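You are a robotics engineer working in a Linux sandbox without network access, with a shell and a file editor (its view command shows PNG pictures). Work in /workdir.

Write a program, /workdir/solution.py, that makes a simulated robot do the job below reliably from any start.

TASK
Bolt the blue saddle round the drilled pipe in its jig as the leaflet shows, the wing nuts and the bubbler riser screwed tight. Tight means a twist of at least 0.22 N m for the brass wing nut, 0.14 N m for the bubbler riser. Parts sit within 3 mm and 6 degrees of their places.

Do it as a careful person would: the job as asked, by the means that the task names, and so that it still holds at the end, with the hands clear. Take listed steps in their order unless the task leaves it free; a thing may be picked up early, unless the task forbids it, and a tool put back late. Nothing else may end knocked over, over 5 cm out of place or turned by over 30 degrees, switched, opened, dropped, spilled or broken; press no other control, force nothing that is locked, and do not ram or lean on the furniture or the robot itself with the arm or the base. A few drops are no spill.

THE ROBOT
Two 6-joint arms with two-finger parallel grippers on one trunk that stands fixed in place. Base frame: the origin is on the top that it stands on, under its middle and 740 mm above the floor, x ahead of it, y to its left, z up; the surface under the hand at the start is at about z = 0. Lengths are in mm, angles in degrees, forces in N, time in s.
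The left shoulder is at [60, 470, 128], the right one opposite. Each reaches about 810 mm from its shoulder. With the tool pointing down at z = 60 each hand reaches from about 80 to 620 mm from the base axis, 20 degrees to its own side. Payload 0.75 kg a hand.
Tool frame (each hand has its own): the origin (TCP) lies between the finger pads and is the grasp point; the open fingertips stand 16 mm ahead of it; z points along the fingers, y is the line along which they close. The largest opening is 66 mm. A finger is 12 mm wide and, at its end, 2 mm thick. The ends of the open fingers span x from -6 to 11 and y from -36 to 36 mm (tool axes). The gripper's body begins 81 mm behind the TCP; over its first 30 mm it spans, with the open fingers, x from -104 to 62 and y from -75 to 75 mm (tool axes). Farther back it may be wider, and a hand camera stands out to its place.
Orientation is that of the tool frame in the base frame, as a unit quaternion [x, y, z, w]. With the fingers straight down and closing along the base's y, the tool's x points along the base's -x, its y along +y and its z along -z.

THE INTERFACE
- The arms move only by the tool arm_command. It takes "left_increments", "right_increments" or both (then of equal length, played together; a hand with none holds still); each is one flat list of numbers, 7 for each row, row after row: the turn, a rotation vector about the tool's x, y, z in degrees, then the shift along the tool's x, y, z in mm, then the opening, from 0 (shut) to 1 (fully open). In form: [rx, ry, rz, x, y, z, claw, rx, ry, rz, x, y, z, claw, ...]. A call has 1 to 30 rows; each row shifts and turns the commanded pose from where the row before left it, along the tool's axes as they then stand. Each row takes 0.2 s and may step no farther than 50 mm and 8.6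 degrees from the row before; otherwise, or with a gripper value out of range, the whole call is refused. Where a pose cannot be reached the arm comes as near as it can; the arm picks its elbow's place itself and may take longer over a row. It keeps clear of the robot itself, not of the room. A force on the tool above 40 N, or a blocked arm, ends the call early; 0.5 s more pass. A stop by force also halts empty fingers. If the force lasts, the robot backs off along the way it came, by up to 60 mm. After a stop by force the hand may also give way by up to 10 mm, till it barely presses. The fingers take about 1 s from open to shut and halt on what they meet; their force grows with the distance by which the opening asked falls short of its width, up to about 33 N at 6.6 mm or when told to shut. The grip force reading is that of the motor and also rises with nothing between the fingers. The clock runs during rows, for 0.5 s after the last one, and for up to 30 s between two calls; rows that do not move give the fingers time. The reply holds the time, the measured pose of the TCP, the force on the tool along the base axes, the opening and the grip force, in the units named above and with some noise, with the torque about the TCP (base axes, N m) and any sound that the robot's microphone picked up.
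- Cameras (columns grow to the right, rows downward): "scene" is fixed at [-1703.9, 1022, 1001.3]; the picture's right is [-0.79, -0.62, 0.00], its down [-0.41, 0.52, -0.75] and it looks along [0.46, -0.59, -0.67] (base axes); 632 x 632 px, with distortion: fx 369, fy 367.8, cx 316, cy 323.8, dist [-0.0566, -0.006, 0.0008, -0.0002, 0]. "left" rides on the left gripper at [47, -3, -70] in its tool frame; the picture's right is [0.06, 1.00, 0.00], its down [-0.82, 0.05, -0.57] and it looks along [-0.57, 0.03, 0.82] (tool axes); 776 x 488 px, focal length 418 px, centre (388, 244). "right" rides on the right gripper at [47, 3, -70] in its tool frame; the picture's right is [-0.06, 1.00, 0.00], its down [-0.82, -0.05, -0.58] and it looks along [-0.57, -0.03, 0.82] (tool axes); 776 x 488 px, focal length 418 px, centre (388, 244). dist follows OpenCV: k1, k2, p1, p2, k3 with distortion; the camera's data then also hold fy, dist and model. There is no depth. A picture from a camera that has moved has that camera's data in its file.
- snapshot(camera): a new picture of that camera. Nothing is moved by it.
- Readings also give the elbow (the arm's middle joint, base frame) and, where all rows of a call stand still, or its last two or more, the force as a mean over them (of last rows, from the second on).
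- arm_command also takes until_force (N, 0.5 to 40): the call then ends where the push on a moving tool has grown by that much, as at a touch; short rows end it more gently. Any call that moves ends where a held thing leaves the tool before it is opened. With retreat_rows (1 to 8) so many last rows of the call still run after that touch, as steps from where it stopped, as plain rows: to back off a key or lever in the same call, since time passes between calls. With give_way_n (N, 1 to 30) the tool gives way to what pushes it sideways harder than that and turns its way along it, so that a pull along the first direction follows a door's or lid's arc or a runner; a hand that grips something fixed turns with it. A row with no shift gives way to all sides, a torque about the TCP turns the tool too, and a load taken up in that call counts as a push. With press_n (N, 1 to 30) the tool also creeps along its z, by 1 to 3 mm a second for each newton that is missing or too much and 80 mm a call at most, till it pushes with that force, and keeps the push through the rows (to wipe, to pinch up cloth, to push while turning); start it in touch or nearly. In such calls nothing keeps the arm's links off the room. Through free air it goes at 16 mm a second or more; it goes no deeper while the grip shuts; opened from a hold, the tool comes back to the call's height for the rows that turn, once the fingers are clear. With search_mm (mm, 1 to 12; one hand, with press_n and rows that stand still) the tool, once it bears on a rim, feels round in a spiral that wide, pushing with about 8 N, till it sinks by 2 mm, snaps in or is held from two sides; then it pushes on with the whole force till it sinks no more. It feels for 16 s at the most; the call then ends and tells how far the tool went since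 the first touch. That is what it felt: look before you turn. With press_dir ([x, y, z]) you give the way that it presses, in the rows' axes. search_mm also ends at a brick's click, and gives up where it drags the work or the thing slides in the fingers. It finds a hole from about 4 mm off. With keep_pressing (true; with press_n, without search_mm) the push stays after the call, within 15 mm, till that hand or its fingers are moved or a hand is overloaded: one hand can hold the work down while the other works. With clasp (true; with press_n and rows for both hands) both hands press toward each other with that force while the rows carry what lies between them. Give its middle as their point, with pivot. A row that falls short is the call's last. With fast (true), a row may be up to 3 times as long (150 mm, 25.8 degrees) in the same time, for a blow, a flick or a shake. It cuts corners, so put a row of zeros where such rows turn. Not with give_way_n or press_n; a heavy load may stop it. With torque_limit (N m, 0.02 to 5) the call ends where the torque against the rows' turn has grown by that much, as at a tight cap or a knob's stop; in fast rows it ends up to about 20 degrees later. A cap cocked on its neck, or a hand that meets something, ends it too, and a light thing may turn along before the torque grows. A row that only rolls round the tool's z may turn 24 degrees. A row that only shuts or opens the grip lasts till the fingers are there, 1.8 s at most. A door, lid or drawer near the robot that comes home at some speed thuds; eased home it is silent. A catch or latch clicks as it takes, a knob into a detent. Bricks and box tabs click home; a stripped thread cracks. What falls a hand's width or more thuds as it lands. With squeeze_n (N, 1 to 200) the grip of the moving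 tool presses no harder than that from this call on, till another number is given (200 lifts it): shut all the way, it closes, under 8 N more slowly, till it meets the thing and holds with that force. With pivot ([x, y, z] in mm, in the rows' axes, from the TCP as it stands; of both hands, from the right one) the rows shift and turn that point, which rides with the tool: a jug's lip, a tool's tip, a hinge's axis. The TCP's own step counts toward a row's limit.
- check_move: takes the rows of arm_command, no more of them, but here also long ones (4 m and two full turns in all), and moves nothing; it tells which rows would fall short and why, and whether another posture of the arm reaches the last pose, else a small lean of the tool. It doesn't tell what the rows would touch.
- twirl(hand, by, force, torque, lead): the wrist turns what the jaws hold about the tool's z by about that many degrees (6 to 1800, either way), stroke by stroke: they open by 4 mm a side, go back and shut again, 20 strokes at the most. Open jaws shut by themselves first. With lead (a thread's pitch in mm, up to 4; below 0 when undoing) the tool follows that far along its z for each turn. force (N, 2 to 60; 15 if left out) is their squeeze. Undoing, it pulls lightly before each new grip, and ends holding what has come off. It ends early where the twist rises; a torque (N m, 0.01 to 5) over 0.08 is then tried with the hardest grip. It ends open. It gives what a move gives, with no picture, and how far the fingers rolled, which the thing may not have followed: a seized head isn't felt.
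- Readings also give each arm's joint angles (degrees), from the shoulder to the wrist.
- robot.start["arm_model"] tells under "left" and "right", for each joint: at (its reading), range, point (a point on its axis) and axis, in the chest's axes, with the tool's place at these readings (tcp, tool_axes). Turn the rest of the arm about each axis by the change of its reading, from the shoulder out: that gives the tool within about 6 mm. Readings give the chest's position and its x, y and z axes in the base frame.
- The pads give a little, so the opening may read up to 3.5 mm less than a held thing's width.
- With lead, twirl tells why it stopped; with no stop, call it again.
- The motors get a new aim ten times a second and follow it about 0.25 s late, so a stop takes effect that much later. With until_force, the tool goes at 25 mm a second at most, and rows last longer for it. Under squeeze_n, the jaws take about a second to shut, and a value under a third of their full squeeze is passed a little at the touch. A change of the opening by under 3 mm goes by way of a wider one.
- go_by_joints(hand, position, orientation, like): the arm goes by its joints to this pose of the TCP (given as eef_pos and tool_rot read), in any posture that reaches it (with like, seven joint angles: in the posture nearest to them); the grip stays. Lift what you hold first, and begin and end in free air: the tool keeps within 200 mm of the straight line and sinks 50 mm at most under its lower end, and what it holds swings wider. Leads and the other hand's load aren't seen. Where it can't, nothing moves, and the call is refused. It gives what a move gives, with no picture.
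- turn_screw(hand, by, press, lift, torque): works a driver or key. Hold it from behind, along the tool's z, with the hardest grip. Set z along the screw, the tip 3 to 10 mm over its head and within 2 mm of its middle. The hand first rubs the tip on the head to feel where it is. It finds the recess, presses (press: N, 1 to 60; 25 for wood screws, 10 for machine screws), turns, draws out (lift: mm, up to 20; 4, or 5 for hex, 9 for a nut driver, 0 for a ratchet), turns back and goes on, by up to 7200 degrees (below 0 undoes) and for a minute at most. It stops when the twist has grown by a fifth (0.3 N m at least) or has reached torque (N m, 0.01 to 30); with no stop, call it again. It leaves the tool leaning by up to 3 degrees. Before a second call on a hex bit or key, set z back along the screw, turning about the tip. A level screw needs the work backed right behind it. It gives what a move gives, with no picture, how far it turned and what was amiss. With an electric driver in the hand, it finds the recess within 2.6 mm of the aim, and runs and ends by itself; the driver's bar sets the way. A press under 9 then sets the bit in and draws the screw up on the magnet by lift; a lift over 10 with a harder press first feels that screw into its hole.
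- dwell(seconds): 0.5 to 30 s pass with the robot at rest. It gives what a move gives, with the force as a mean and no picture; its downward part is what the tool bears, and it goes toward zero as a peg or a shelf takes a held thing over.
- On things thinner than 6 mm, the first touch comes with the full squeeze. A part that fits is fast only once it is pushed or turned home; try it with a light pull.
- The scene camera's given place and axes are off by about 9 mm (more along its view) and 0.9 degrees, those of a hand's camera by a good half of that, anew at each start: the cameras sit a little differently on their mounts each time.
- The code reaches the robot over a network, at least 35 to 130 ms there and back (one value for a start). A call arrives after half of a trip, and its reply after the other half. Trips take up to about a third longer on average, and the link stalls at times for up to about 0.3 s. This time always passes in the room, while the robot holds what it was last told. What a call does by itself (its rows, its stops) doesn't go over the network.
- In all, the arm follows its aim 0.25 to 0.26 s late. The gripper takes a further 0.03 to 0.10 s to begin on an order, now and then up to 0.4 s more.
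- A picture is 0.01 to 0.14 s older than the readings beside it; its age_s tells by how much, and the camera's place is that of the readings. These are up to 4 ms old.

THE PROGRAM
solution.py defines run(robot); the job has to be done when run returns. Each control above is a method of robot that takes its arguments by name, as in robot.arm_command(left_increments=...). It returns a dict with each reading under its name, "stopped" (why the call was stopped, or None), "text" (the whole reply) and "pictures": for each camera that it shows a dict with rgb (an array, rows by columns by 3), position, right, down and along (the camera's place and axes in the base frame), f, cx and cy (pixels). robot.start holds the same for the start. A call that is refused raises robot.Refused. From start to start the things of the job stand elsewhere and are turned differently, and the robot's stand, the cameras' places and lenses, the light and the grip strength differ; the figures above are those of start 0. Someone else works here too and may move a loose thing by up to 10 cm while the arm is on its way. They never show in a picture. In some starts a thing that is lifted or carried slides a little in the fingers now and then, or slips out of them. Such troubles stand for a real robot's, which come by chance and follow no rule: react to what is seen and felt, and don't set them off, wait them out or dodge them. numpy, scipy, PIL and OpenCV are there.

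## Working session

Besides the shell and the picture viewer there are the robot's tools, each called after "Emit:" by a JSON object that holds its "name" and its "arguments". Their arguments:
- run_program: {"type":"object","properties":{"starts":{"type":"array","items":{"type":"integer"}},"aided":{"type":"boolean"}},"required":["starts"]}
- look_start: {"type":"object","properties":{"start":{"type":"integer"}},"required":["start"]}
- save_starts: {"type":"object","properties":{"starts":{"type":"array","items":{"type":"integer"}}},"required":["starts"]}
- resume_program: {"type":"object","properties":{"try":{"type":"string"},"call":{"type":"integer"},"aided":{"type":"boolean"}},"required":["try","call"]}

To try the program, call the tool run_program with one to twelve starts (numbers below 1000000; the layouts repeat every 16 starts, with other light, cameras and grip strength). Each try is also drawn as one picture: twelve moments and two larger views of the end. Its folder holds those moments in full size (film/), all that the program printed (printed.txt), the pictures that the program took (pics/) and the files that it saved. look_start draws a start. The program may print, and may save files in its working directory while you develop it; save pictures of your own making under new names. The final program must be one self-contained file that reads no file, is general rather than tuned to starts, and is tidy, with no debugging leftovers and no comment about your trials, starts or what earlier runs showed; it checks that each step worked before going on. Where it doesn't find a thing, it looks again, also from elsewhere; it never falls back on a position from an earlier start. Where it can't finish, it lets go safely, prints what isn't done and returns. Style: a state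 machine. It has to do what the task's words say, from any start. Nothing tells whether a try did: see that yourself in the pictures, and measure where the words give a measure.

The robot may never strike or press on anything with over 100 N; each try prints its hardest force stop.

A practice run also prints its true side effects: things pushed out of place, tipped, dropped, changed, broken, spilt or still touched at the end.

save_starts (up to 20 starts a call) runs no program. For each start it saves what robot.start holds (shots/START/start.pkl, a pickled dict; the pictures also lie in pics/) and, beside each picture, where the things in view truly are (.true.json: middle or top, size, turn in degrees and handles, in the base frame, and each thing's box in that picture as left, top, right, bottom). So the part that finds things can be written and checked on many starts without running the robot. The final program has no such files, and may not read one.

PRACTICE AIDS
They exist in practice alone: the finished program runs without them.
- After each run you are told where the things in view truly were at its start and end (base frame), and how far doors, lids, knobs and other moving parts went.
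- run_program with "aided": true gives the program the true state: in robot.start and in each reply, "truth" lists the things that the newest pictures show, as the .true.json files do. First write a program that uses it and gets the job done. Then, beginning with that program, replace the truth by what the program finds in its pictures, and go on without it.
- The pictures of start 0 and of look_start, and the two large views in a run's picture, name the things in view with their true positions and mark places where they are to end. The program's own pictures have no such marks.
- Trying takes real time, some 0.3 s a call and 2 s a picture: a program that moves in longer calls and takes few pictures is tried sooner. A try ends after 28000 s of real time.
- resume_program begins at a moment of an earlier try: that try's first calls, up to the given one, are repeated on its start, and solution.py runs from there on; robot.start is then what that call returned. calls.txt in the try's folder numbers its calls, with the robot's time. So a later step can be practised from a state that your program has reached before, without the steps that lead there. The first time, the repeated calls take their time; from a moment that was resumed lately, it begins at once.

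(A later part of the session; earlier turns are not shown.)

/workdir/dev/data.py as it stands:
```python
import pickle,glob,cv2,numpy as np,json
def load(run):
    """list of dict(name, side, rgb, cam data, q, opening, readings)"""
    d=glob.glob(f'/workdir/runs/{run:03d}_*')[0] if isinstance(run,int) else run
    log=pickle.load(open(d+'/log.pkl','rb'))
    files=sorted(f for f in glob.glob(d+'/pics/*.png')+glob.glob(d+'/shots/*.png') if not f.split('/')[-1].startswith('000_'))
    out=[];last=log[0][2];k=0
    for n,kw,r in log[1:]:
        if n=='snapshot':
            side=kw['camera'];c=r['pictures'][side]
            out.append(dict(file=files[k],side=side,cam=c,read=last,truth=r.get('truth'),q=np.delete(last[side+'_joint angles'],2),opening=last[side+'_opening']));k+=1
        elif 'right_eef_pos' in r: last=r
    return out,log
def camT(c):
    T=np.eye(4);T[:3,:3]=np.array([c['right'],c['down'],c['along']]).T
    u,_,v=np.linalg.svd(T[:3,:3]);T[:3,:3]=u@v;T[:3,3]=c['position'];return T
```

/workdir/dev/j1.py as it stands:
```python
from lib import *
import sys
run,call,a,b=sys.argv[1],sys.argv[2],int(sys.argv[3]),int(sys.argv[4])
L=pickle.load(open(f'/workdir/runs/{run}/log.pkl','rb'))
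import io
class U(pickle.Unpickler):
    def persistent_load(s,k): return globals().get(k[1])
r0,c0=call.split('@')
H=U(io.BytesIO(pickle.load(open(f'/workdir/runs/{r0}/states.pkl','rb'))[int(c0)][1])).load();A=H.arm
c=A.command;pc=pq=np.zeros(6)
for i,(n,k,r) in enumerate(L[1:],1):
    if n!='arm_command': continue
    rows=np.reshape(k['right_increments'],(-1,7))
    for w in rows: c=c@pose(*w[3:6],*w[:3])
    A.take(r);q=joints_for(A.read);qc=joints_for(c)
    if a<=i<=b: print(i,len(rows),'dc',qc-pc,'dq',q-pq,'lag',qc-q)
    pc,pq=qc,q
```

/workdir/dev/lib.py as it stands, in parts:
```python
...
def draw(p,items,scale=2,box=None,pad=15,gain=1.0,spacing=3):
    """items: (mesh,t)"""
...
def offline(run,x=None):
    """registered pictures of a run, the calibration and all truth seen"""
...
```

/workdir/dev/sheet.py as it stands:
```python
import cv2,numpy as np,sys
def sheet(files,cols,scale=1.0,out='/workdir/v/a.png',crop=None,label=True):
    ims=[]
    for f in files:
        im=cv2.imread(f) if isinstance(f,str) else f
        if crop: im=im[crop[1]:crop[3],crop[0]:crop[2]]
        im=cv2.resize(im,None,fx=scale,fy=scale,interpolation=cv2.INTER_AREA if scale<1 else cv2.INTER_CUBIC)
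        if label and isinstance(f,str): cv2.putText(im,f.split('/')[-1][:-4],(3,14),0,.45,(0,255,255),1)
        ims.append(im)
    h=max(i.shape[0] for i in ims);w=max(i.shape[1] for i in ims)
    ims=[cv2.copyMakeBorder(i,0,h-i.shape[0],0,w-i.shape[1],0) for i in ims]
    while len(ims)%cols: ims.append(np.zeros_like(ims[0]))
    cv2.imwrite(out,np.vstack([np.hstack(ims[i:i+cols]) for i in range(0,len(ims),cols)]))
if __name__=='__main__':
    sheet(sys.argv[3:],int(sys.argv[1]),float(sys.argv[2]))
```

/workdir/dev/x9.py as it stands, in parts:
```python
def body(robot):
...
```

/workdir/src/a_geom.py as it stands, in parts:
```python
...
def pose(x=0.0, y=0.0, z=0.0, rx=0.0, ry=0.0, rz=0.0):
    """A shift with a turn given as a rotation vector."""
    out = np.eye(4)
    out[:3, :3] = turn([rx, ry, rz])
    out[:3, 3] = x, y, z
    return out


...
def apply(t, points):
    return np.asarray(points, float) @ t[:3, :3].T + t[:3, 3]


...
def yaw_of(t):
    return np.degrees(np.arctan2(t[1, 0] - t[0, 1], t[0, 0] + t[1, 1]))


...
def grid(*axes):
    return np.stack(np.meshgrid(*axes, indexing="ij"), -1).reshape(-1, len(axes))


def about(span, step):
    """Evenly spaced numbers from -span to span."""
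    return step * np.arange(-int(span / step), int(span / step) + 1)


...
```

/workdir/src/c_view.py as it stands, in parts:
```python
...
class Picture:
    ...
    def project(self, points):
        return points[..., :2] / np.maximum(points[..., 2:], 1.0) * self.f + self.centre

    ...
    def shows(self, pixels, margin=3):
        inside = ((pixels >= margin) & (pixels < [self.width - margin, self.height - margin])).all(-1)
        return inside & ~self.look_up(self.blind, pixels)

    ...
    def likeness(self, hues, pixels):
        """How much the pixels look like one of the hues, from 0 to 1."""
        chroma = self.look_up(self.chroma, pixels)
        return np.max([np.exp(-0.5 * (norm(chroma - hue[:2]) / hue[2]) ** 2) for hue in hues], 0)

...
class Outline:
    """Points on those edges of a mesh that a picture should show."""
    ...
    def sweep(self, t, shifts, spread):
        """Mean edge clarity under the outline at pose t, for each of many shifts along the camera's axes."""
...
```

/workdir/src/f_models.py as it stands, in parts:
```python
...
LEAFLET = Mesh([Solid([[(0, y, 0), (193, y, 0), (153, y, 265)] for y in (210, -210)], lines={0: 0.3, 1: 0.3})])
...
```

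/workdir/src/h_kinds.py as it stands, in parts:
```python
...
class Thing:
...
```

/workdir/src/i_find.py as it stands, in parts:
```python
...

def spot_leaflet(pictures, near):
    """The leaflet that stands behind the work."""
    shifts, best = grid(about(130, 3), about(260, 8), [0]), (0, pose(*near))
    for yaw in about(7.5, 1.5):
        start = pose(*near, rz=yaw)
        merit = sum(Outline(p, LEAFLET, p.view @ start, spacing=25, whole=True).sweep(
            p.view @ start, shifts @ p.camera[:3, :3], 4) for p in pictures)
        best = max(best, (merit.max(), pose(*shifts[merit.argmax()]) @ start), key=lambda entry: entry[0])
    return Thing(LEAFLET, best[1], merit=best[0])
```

```bash
cd /workdir; grep -v line runs/015_start9/out.txt; cd dev; python3 j1.py 015_start9 014_start9@135 1 36 | sed 's/ \+/ /g;s/-\?0\.\([ \]]\)/0\1/g;s/-\?0\.0[01]/0/g'
```

```text
[[-0.01 -0.45 -0.33 -0.21  0.   -0.34]
 [-0.01 -0.31 -0.14  0.06 -0.05  0.18]]
RES True 15 [-0.3  -0.69 -1.02]
RES True 3 [-0.8  -0.9  -0.95]
RES True 5 [-1.3   1.34 -1.62]
RES True 13 [-0.76 -0.92 -2.11]
RES True 4 [-0.43 -0.11  0.15]
RES True 3 [0.05 0.17 0.04]
RES True 0 [ 0.08  0.28 -0.53]
RES True 8 [0.46 0.52 1.26]
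RES True 4 [ 0.2   0.42 -1.44]
RES True 3 [ 0.51 -0.37 -0.73]
RES True 3 [-0.14  0.15  1.96]
RES True 9 [0.13 0.55 1.38]
[[-0.01 -0.51 -0.48 -0.21 -0.3  -0.13]
 [-0.01 -0.33 -0.18  0.06 -0.11  0.35]]
1 2 dc [ 56.94 -9.89 118.83 -2.5 56.02 12.2 ] dq [ 56.74 -9.01 120.09 -2.38 55.88 12.1 ] lag [ 0.2 -0.88 -1.26 -0.12 0.15 0.1 ]
2 1 dc [-0. 1.11 0. -0.39 -0.64 0.95] dq [-0. 0.29 -0.22 -0.35 -0.44 0.43] lag [ 0.2 -0.07 -1.04 -0.16 -0.06 0.61]
3 2 dc [-0.2 0.22 1.17 0.15 0.06 -0.61] dq [ 0.07 0.22 0.41 -0.09 -0.06 0.38] lag [-0.07 -0.07 -0.29 0.09 0.06 -0.37]
4 2 dc [ 0.07 -0.57 -0.84 -0.09 -0.07 0.38] dq [ 0. -0.03 -0.2 0.09 0.31 -0.05] lag [-0. -0.62 -0.93 -0.09 -0.32 0.07]
5 2 dc [-0.19 0.44 -0.23 0.09 0.33 -0.06] dq [-0.05 0.02 -0.08 0.11 -0.02 0] lag [-0.15 -0.2 -1.09 -0.11 0.03 0 ]
6 2 dc [-0.08 0.15 -0.04 0.12 -0.03 0 ] dq [ 0.07 0.02 -0.03 -0.18 -0.17 0.16] lag [-0.3 -0.07 -1.1 0.18 0.16 -0.16]
7 2 dc [-0.05 -0.56 1.1 -0.18 -0.17 0.16] dq [-0.15 -0.04 0.35 0.19 -0.14 -0.24] lag [-0.2 -0.6 -0.35 -0.19 0.13 0.24]
8 2 dc [ 0.2 -0.05 -0.83 0.19 -0.12 -0.23] dq [0 0.12 -0.23 -0.06 -0.13 0.17] lag [ 0. -0.76 -0.94 0.06 0.14 -0.17]
9 2 dc [-0. -0.29 1.01 -0.06 -0.14 0.18] dq [ 0.04 -0.23 0.38 0.02 0.26 -0.08] lag [-0.04 -0.83 -0.32 -0.02 -0.26 0.09]
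10 2 dc [ 0.04 0.65 -1.06 0 0.28 -0.08] dq [-0.02 -0.02 -0.31 0.05 0.16 -0.06] lag [ 0.02 -0.16 -1.07 -0.06 -0.15 0.07]
11 2 dc [-0.04 0.24 -0.17 0.06 0.16 -0.08] dq [ 0 0.06 -0.02 -0. -0.04 0] lag [-0.02 0.03 -1.22 0 0.05 -0.02]
12 2 dc [ 0. 0.19 -0.15 0. -0.04 0 ] dq [ 0 0.38 -0.31 -0.04 0.08 0.03] lag [-0.03 -0.16 -1.07 0.05 -0.07 -0.04]
13 2 dc [ 0.02 -0.85 1.06 -0.05 0.07 0.05] dq [ 0.05 -0.03 0.21 -0.08 0.14 0.09] lag [-0.06 -0.99 -0.22 0.08 -0.14 -0.08]
14 2 dc [ 0.04 0.35 -1.02 -0.07 0.14 0.07] dq [-0.02 -0.05 -0.31 -0.2 0.07 -0.09] lag [ 0. -0.59 -0.92 0.21 -0.07 0.07]
15 2 dc [ 0.21 0.35 0.37 -0.21 0.06 -0.07] dq [ 0.03 0.09 -0.08 -0.04 0.16 0.09] lag [ 0.19 -0.33 -0.48 0.05 -0.17 -0.09]
16 2 dc [ 0.1 0.07 -0.07 -0.04 0.17 0.08] dq [ 0.03 0 0 0 0. 0.03] lag [ 0.26 -0.26 -0.54 0 -0. -0.04]
17 2 dc [ 0.07 0.08 0 -0. 0 0.02] dq [-0.08 0.02 0 0.21 -0. -0.23] lag [ 0.41 -0.2 -0.54 -0.21 0 0.21]
18 3 dc [-0.42 0.58 -0.02 0.21 0 -0.22] dq [ 0.08 0.59 0 -0.08 0.18 0.07] lag [-0.1 -0.21 -0.54 0.08 -0.17 -0.07]
19 1 dc [-0.29 -1.87 -0. 0.28 -0.09 -0.57] dq [ 0 -1. 0.1 0.05 -0.26 0.04] lag [-0.39 -1.08 -0.65 0.31 0 -0.67]
20 1 dc [-0.02 0.95 1.01 0 -0.6 0] dq [-0.24 0.02 0.75 0.22 -0.76 -0.2 ] lag [-0.17 -0.16 -0.39 0.09 0.15 -0.46]
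21 2 dc [ 0.16 -0.5 -0.9 -0.09 -0.15 0.46] dq [ 0.05 -0.03 0 0.02 -0.13 0.09] lag [-0.06 -0.63 -1.3 -0.02 0.12 -0.09]
22 2 dc [-0.13 -0.04 -0.19 0 -0.12 0.09] dq [-0.05 0.1 -0.55 0.06 0.28 -0.14] lag [-0.14 -0.77 -0.94 -0.06 -0.28 0.13]
23 2 dc [ 0.12 0.11 0.96 0.07 0.27 -0.15] dq [-0.04 0 0.08 0.09 0.03 -0.08] lag [ 0 -0.64 -0.06 -0.08 -0.03 0.06]
24 3 dc [0 0.92 -0.49 0.08 0.02 -0.05] dq [ 0.04 0.5 0.12 -0.07 0.13 0.02] lag [-0.04 -0.22 -0.67 0.07 -0.14 0]
25 1 dc [ 0.5 -1.54 -0.81 -0.5 0.68 0.89] dq [ 0.09 -0.68 -0.66 -0.06 0.67 0.19] lag [ 0.37 -1.09 -0.83 -0.37 -0.13 0.69]
26 1 dc [-0. 0.97 1.53 0 -0.7 0.04] dq [ 0.2 0.06 0.66 -0.25 -0.33 0.34] lag [ 0.17 -0.18 0.04 -0.13 -0.5 0.39]
27 2 dc [ 0.05 0.34 -1.38 0.13 0.51 -0.39] dq [ 0.12 0.36 -0.11 0 0 0.12] lag [ 0.1 -0.2 -1.22 0 0. -0.12]
28 2 dc [-0.3 -0.48 -0.19 0 0 0.12] dq [ 0.04 -0.04 -0.45 0 0.08 0.03] lag [-0.24 -0.64 -0.97 0 -0.09 -0.04]
29 2 dc [-0.09 0.4 1.01 -0.02 0.09 0.04] dq [-0.08 0.06 0.14 0.03 0.05 0.17] lag [-0.25 -0.3 -0.09 -0.03 -0.05 -0.16]
30 2 dc [-0.05 0.09 -1. 0.04 0.06 0.17] dq [ 0 0.07 -0.12 -0.03 0.21 0.02] lag [-0.31 -0.27 -0.98 0.04 -0.2 -0.02]
31 2 dc [ 0.31 0.14 -0.12 -0.05 0.2 0.04] dq [0 -0.02 0 0.03 -0.14 -0.02] lag [ 0 -0.12 -1.11 -0.04 0.14 0.05]
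32 3 dc [-0.03 0.63 0.56 0.05 -0.13 -0.06] dq [ 0.07 0.76 0 0.33 -0.11 -0.03] lag [-0.09 -0.25 -0.53 -0.32 0.12 0]
33 1 dc [-0.54 -1.84 0 -0.09 0. -1.23] dq [-0.34 -0.93 -0.02 -0.28 0.36 -0.9 ] lag [-0.29 -1.16 -0.52 -0.13 -0.23 -0.32]
34 1 dc [0 0.99 0.85 0. -0.97 1.06] dq [ 0 -0.04 0.3 -0.28 -0.69 0.64] lag [-0.31 -0.13 0.03 0.16 -0.51 0.1 ]
35 2 dc [ 0.54 0.26 -1.22 -0.16 0.52 -0.09] dq [-0.06 0.36 -0.07 0.12 0.06 0.04] lag [ 0.29 -0.24 -1.12 -0.11 -0.05 -0.03]
36 2 dc [ 0.11 -0.47 -0.15 0.11 0.05 0.04] dq [ 0.09 -0.07 -0.23 0.07 -0.03 -0.1 ] lag [ 0.31 -0.63 -1.04 -0.07 0.02 0.1 ]
```

```bash
cd /workdir; python3 - <<'E'
import pickle
for a,i,b in (('014_start9',-1,'015_start9'),):
    L=pickle.load(open(f'runs/{a}/log.pkl','rb'));M=pickle.load(open(f'runs/{b}/log.pkl','rb'))
    r=L[135-42][2];print(r['time_s'],r['right_eef_pos'],r['right_tool_rot']) if 'time_s' in r else print(r.keys())
    r=L[135-43][2];print(r['time_s'],r['right_eef_pos'],r['right_tool_rot'])
    r=M[0][2];print(r['time_s'],r['right_eef_pos'],r['right_tool_rot'])
L=pickle.load(open('runs/011_start9/log.pkl','rb'));M=pickle.load(open('runs/014_start9/log.pkl','rb'))
for r in (L[41][2],L[42][2],M[0][2]): print(r.get('time_s'),r.get('right_eef_pos'),r.get('right_tool_rot'))
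E
for r in 011_start9 014_start9 015_start9; do sed -n '40,46p;133,137p' runs/$r/calls.txt | cut -c1-110; echo; done
```

```text
dict_keys(['stopped', 'text', 'taken', 'truth', 'pictures'])
166.0 [251.6, -192.0, 116.5] [-0.381, 0.918, 0.047, 0.103]
164.2 [251.2, -192.6, 115.2] [-0.381, 0.918, 0.046, 0.102]
60.7 [315.8, -164.9, 148.5] [0.994, -0.08, -0.005, 0.078]
None None None
60.5 [315.4, -164.9, 148.6] [0.994, -0.081, -0.004, 0.077]
40 57.6 s snapshot
41 60.7 s arm_command
42 60.8 s snapshot
43 87.5 s arm_command
44 87.6 s snapshot
45 89.3 s arm_command
46 89.4 s snapshot

40 57.3 s snapshot
41 60.5 s arm_command
42 60.5 s snapshot
43 65.8 s arm_command
44 65.9 s snapshot
45 67.6 s arm_command
46 67.6 s snapshot
133 164.6 s arm_command
134 166.0 s arm_command
135 166.1 s snapshot
136 170.1 s arm_command
137 170.2 s snapshot

40 57.3 s snapshot
41 60.5 s arm_command
42 60.5 s snapshot
43 65.8 s arm_command
44 65.9 s snapshot
45 67.5 s arm_command
46 67.6 s snapshot
133 162.8 s arm_command
134 164.1 s arm_command
135 164.2 s snapshot
136 165.2 s arm_command
137 166.0 s arm_command
```

```bash
cd /workdir/dev; cat t21.py d5.py; ls ../keep/010_start13 ../runs/010_start13; ls ../keep/010_start13/shots | wc -l
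```

```text
from lib import *
for s in (2,5,9,13):
    A,C,P,T=offline(f'keep/010_start{s}')
    for near,ps in (((530,-200),P[:13]),((400,-880),P[7:12]),((400,-880),P[:13]),((560,400),P[:13])):
        L=spot_leaflet(ps,near);print(s,L.pose[:2,3]+[96,0],round(yaw_of(L.pose),1),round(L.merit,2))
    print([o['centre'] for o in T if 'leaflet' in o['name']])
from lib import *
import time
for s in sys.argv[1:]:
    A,C,P,T=offline(f'keep/010_start{s}');t0=time.time()
    L=spot_leaflet(P[3:8],(530,-200));print('leaflet',L.pose[:2,3],yaw_of(L.pose),L.merit,[(o['centre'],o['yaw']) for o in T if o['name']=='saddle leaflet'],time.time()-t0)
    known=[Thing(JIG,C.jig),L,Thing(TURRET,pose(*SHOULDER[:2])),Thing(MAST,pose())];area=(40,560,-660,180)
    for kind,n,name,c in ((PIPES,1,'drilled pipe',4),(OUTLETS,1,'saddle outlet',3),(LOWERS,1,'lower saddle half',3),(RACKS,1,'washer board',4),(CRADLES,1,'pipe rest',4),(RISERS,1,'bubbler riser',8),(GROMMETS,1,'orange grommet',4),(NUTS,2,'brass wing nut',8),(BOLTS,2,'saddle bolt',10),(WASHERS,2,'saddle washer',10)):
        t0=time.time();F=search(P,kind,[k for k in known if not(k.kind is RACKS and kind in(GROMMETS,WASHERS))],area,c);known+=F[:n]
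        tr=np.array([o['centre'] for o in T if o['name']==name])
        print(f'{kind.name:18s}{time.time()-t0:4.1f}s',' '.join(f"[{'OK' if norm(tr[:,:2]-f.middle[:2]).min()<22 else 'xx'} {f.middle[0]:.0f},{f.middle[1]:.0f} m{f.merit:.2f} s{f.support:.2f} h{f.share:.2f}]" for f in F[:n+2]))
../keep/010_start13:
cal.pkl
calls.txt
film.png
log.pkl
out.txt
printed.txt
shots
solution.py

../runs/010_start13:
cal.pkl
calls.txt
film
film.png
log.pkl
out.txt
pics
printed.txt
solution.py
46
```

```bash
cd /workdir; python3 - <<'E'
s=open('src/i_find.py').read()
a=s.index('def spot_leaflet(')
s=s[:a]+'''def mat_hue(pictures):
    """The hue of the bench's mat, which fills most of the pictures."""
    chroma = np.concatenate([picture.chroma[~picture.blind][::50] for picture in pictures])
    counts, xs, ys = np.histogram2d(*chroma.T, bins=about(0.8, 0.02))
    i, k = np.unravel_index(cv2.GaussianBlur(counts, (0, 0), 1.5).argmax(), counts.shape)
    return xs[i] + 0.01, ys[k] + 0.01, 0.07


def mat_share(pictures, points):
    """For each row of points, the share of the mat in what the pictures show there."""
    hue, total, views = mat_hue(pictures), 0, 1
    for picture in pictures:
        seen = apply(picture.view, points)
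        pixels = picture.project(seen)
        shown = picture.shows(pixels) & (seen[..., 2] > 20)
        total, views = total + (shown * picture.likeness([hue], pixels)).sum(-1), views + shown.sum(-1)
    return total / views


def spot_leaflet(pictures, near):
    """A leaflet that stands at the edge of the bench."""
    shifts, best = grid(about(130, 3), about(260, 8), [0]), (0, pose(*near))
    face = grid([5], about(200, 40), [0, 40, 80]) @ [[1, 0, 0], [0, 1, 0], [0.58, 0, 1]]
    covered = np.exp(-8 * mat_share(pictures, face + [*near, 0] + shifts[:, None]))
    for yaw in about(7.5, 1.5):
        start = pose(*near, rz=yaw)
        merit = covered * sum(Outline(p, LEAFLET, p.view @ start, spacing=25, whole=True).sweep(
            p.view @ start, shifts @ p.camera[:3, :3], 4) for p in pictures)
        best = max(best, (merit.max(), pose(*shifts[merit.argmax()]) @ start), key=lambda entry: entry[0])
    return Thing(LEAFLET, best[1], merit=best[0])
'''
open('src/i_find.py','w').write(s)
E
cat > dev/t21.py <<'E'
from lib import *
import time
ims=[]
for s in (2,5,9,13):
    A,C,P,T=offline(f'keep/010_start{s}');print(mat_hue(P[:13]));Ls=[]
    for near in ((530,-200),(400,-880)):
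        t=time.time();L=spot_leaflet(P[:13],near);print(s,L.pose[:2,3]+[96,0],round(yaw_of(L.pose),1),round(L.merit,2),time.time()-t);Ls.append(L)
    print([o['centre'] for o in T if 'leaflet' in o['name']])
    ims+=[draw(P[i],[L.body(P[i]) for L in Ls],1) for i in (6,7,11)]
sheet(ims,3,.5)
E
python3 dev/t21.py
```

```text
(np.float64(-0.21), np.float64(-0.13), 0.07)
2 [ 605. -152.] 1.5 2.57 4.760373830795288
2 [ 466. -824.] 1.5 0.49 1.377150058746338
[[629.0, 460.0, 133.0], [608.0, -163.0, 133.0], [459.0, -835.0, 133.0]]
(np.float64(-0.16999999999999998), np.float64(-0.19), 0.07)
5 [ 581. -160.] 0.0 2.37 2.631364583969116
5 [ 457. -840.] 0.0 0.71 1.7026853561401367
[[629.0, 460.0, 133.0], [578.0, -156.0, 133.0], [459.0, -835.0, 133.0]]
(np.float64(-0.16999999999999998), np.float64(-0.15), 0.07)
9 [620. -88.] 0.0 2.67 2.9911811351776123
9 [ 451. -832.] -1.5 0.58 1.7140288352966309
[[629.0, 460.0, 133.0], [459.0, -835.0, 133.0], [622.0, -88.0, 133.0]]
(np.float64(-0.16999999999999998), np.float64(-0.19), 0.07)
13 [ 608. -312.] 1.5 1.91 2.426180601119995
13 [ 463. -920.] 1.5 0.25 1.2326140403747559
[[629.0, 360.0, 133.0], [612.0, -326.0, 133.0]]
```

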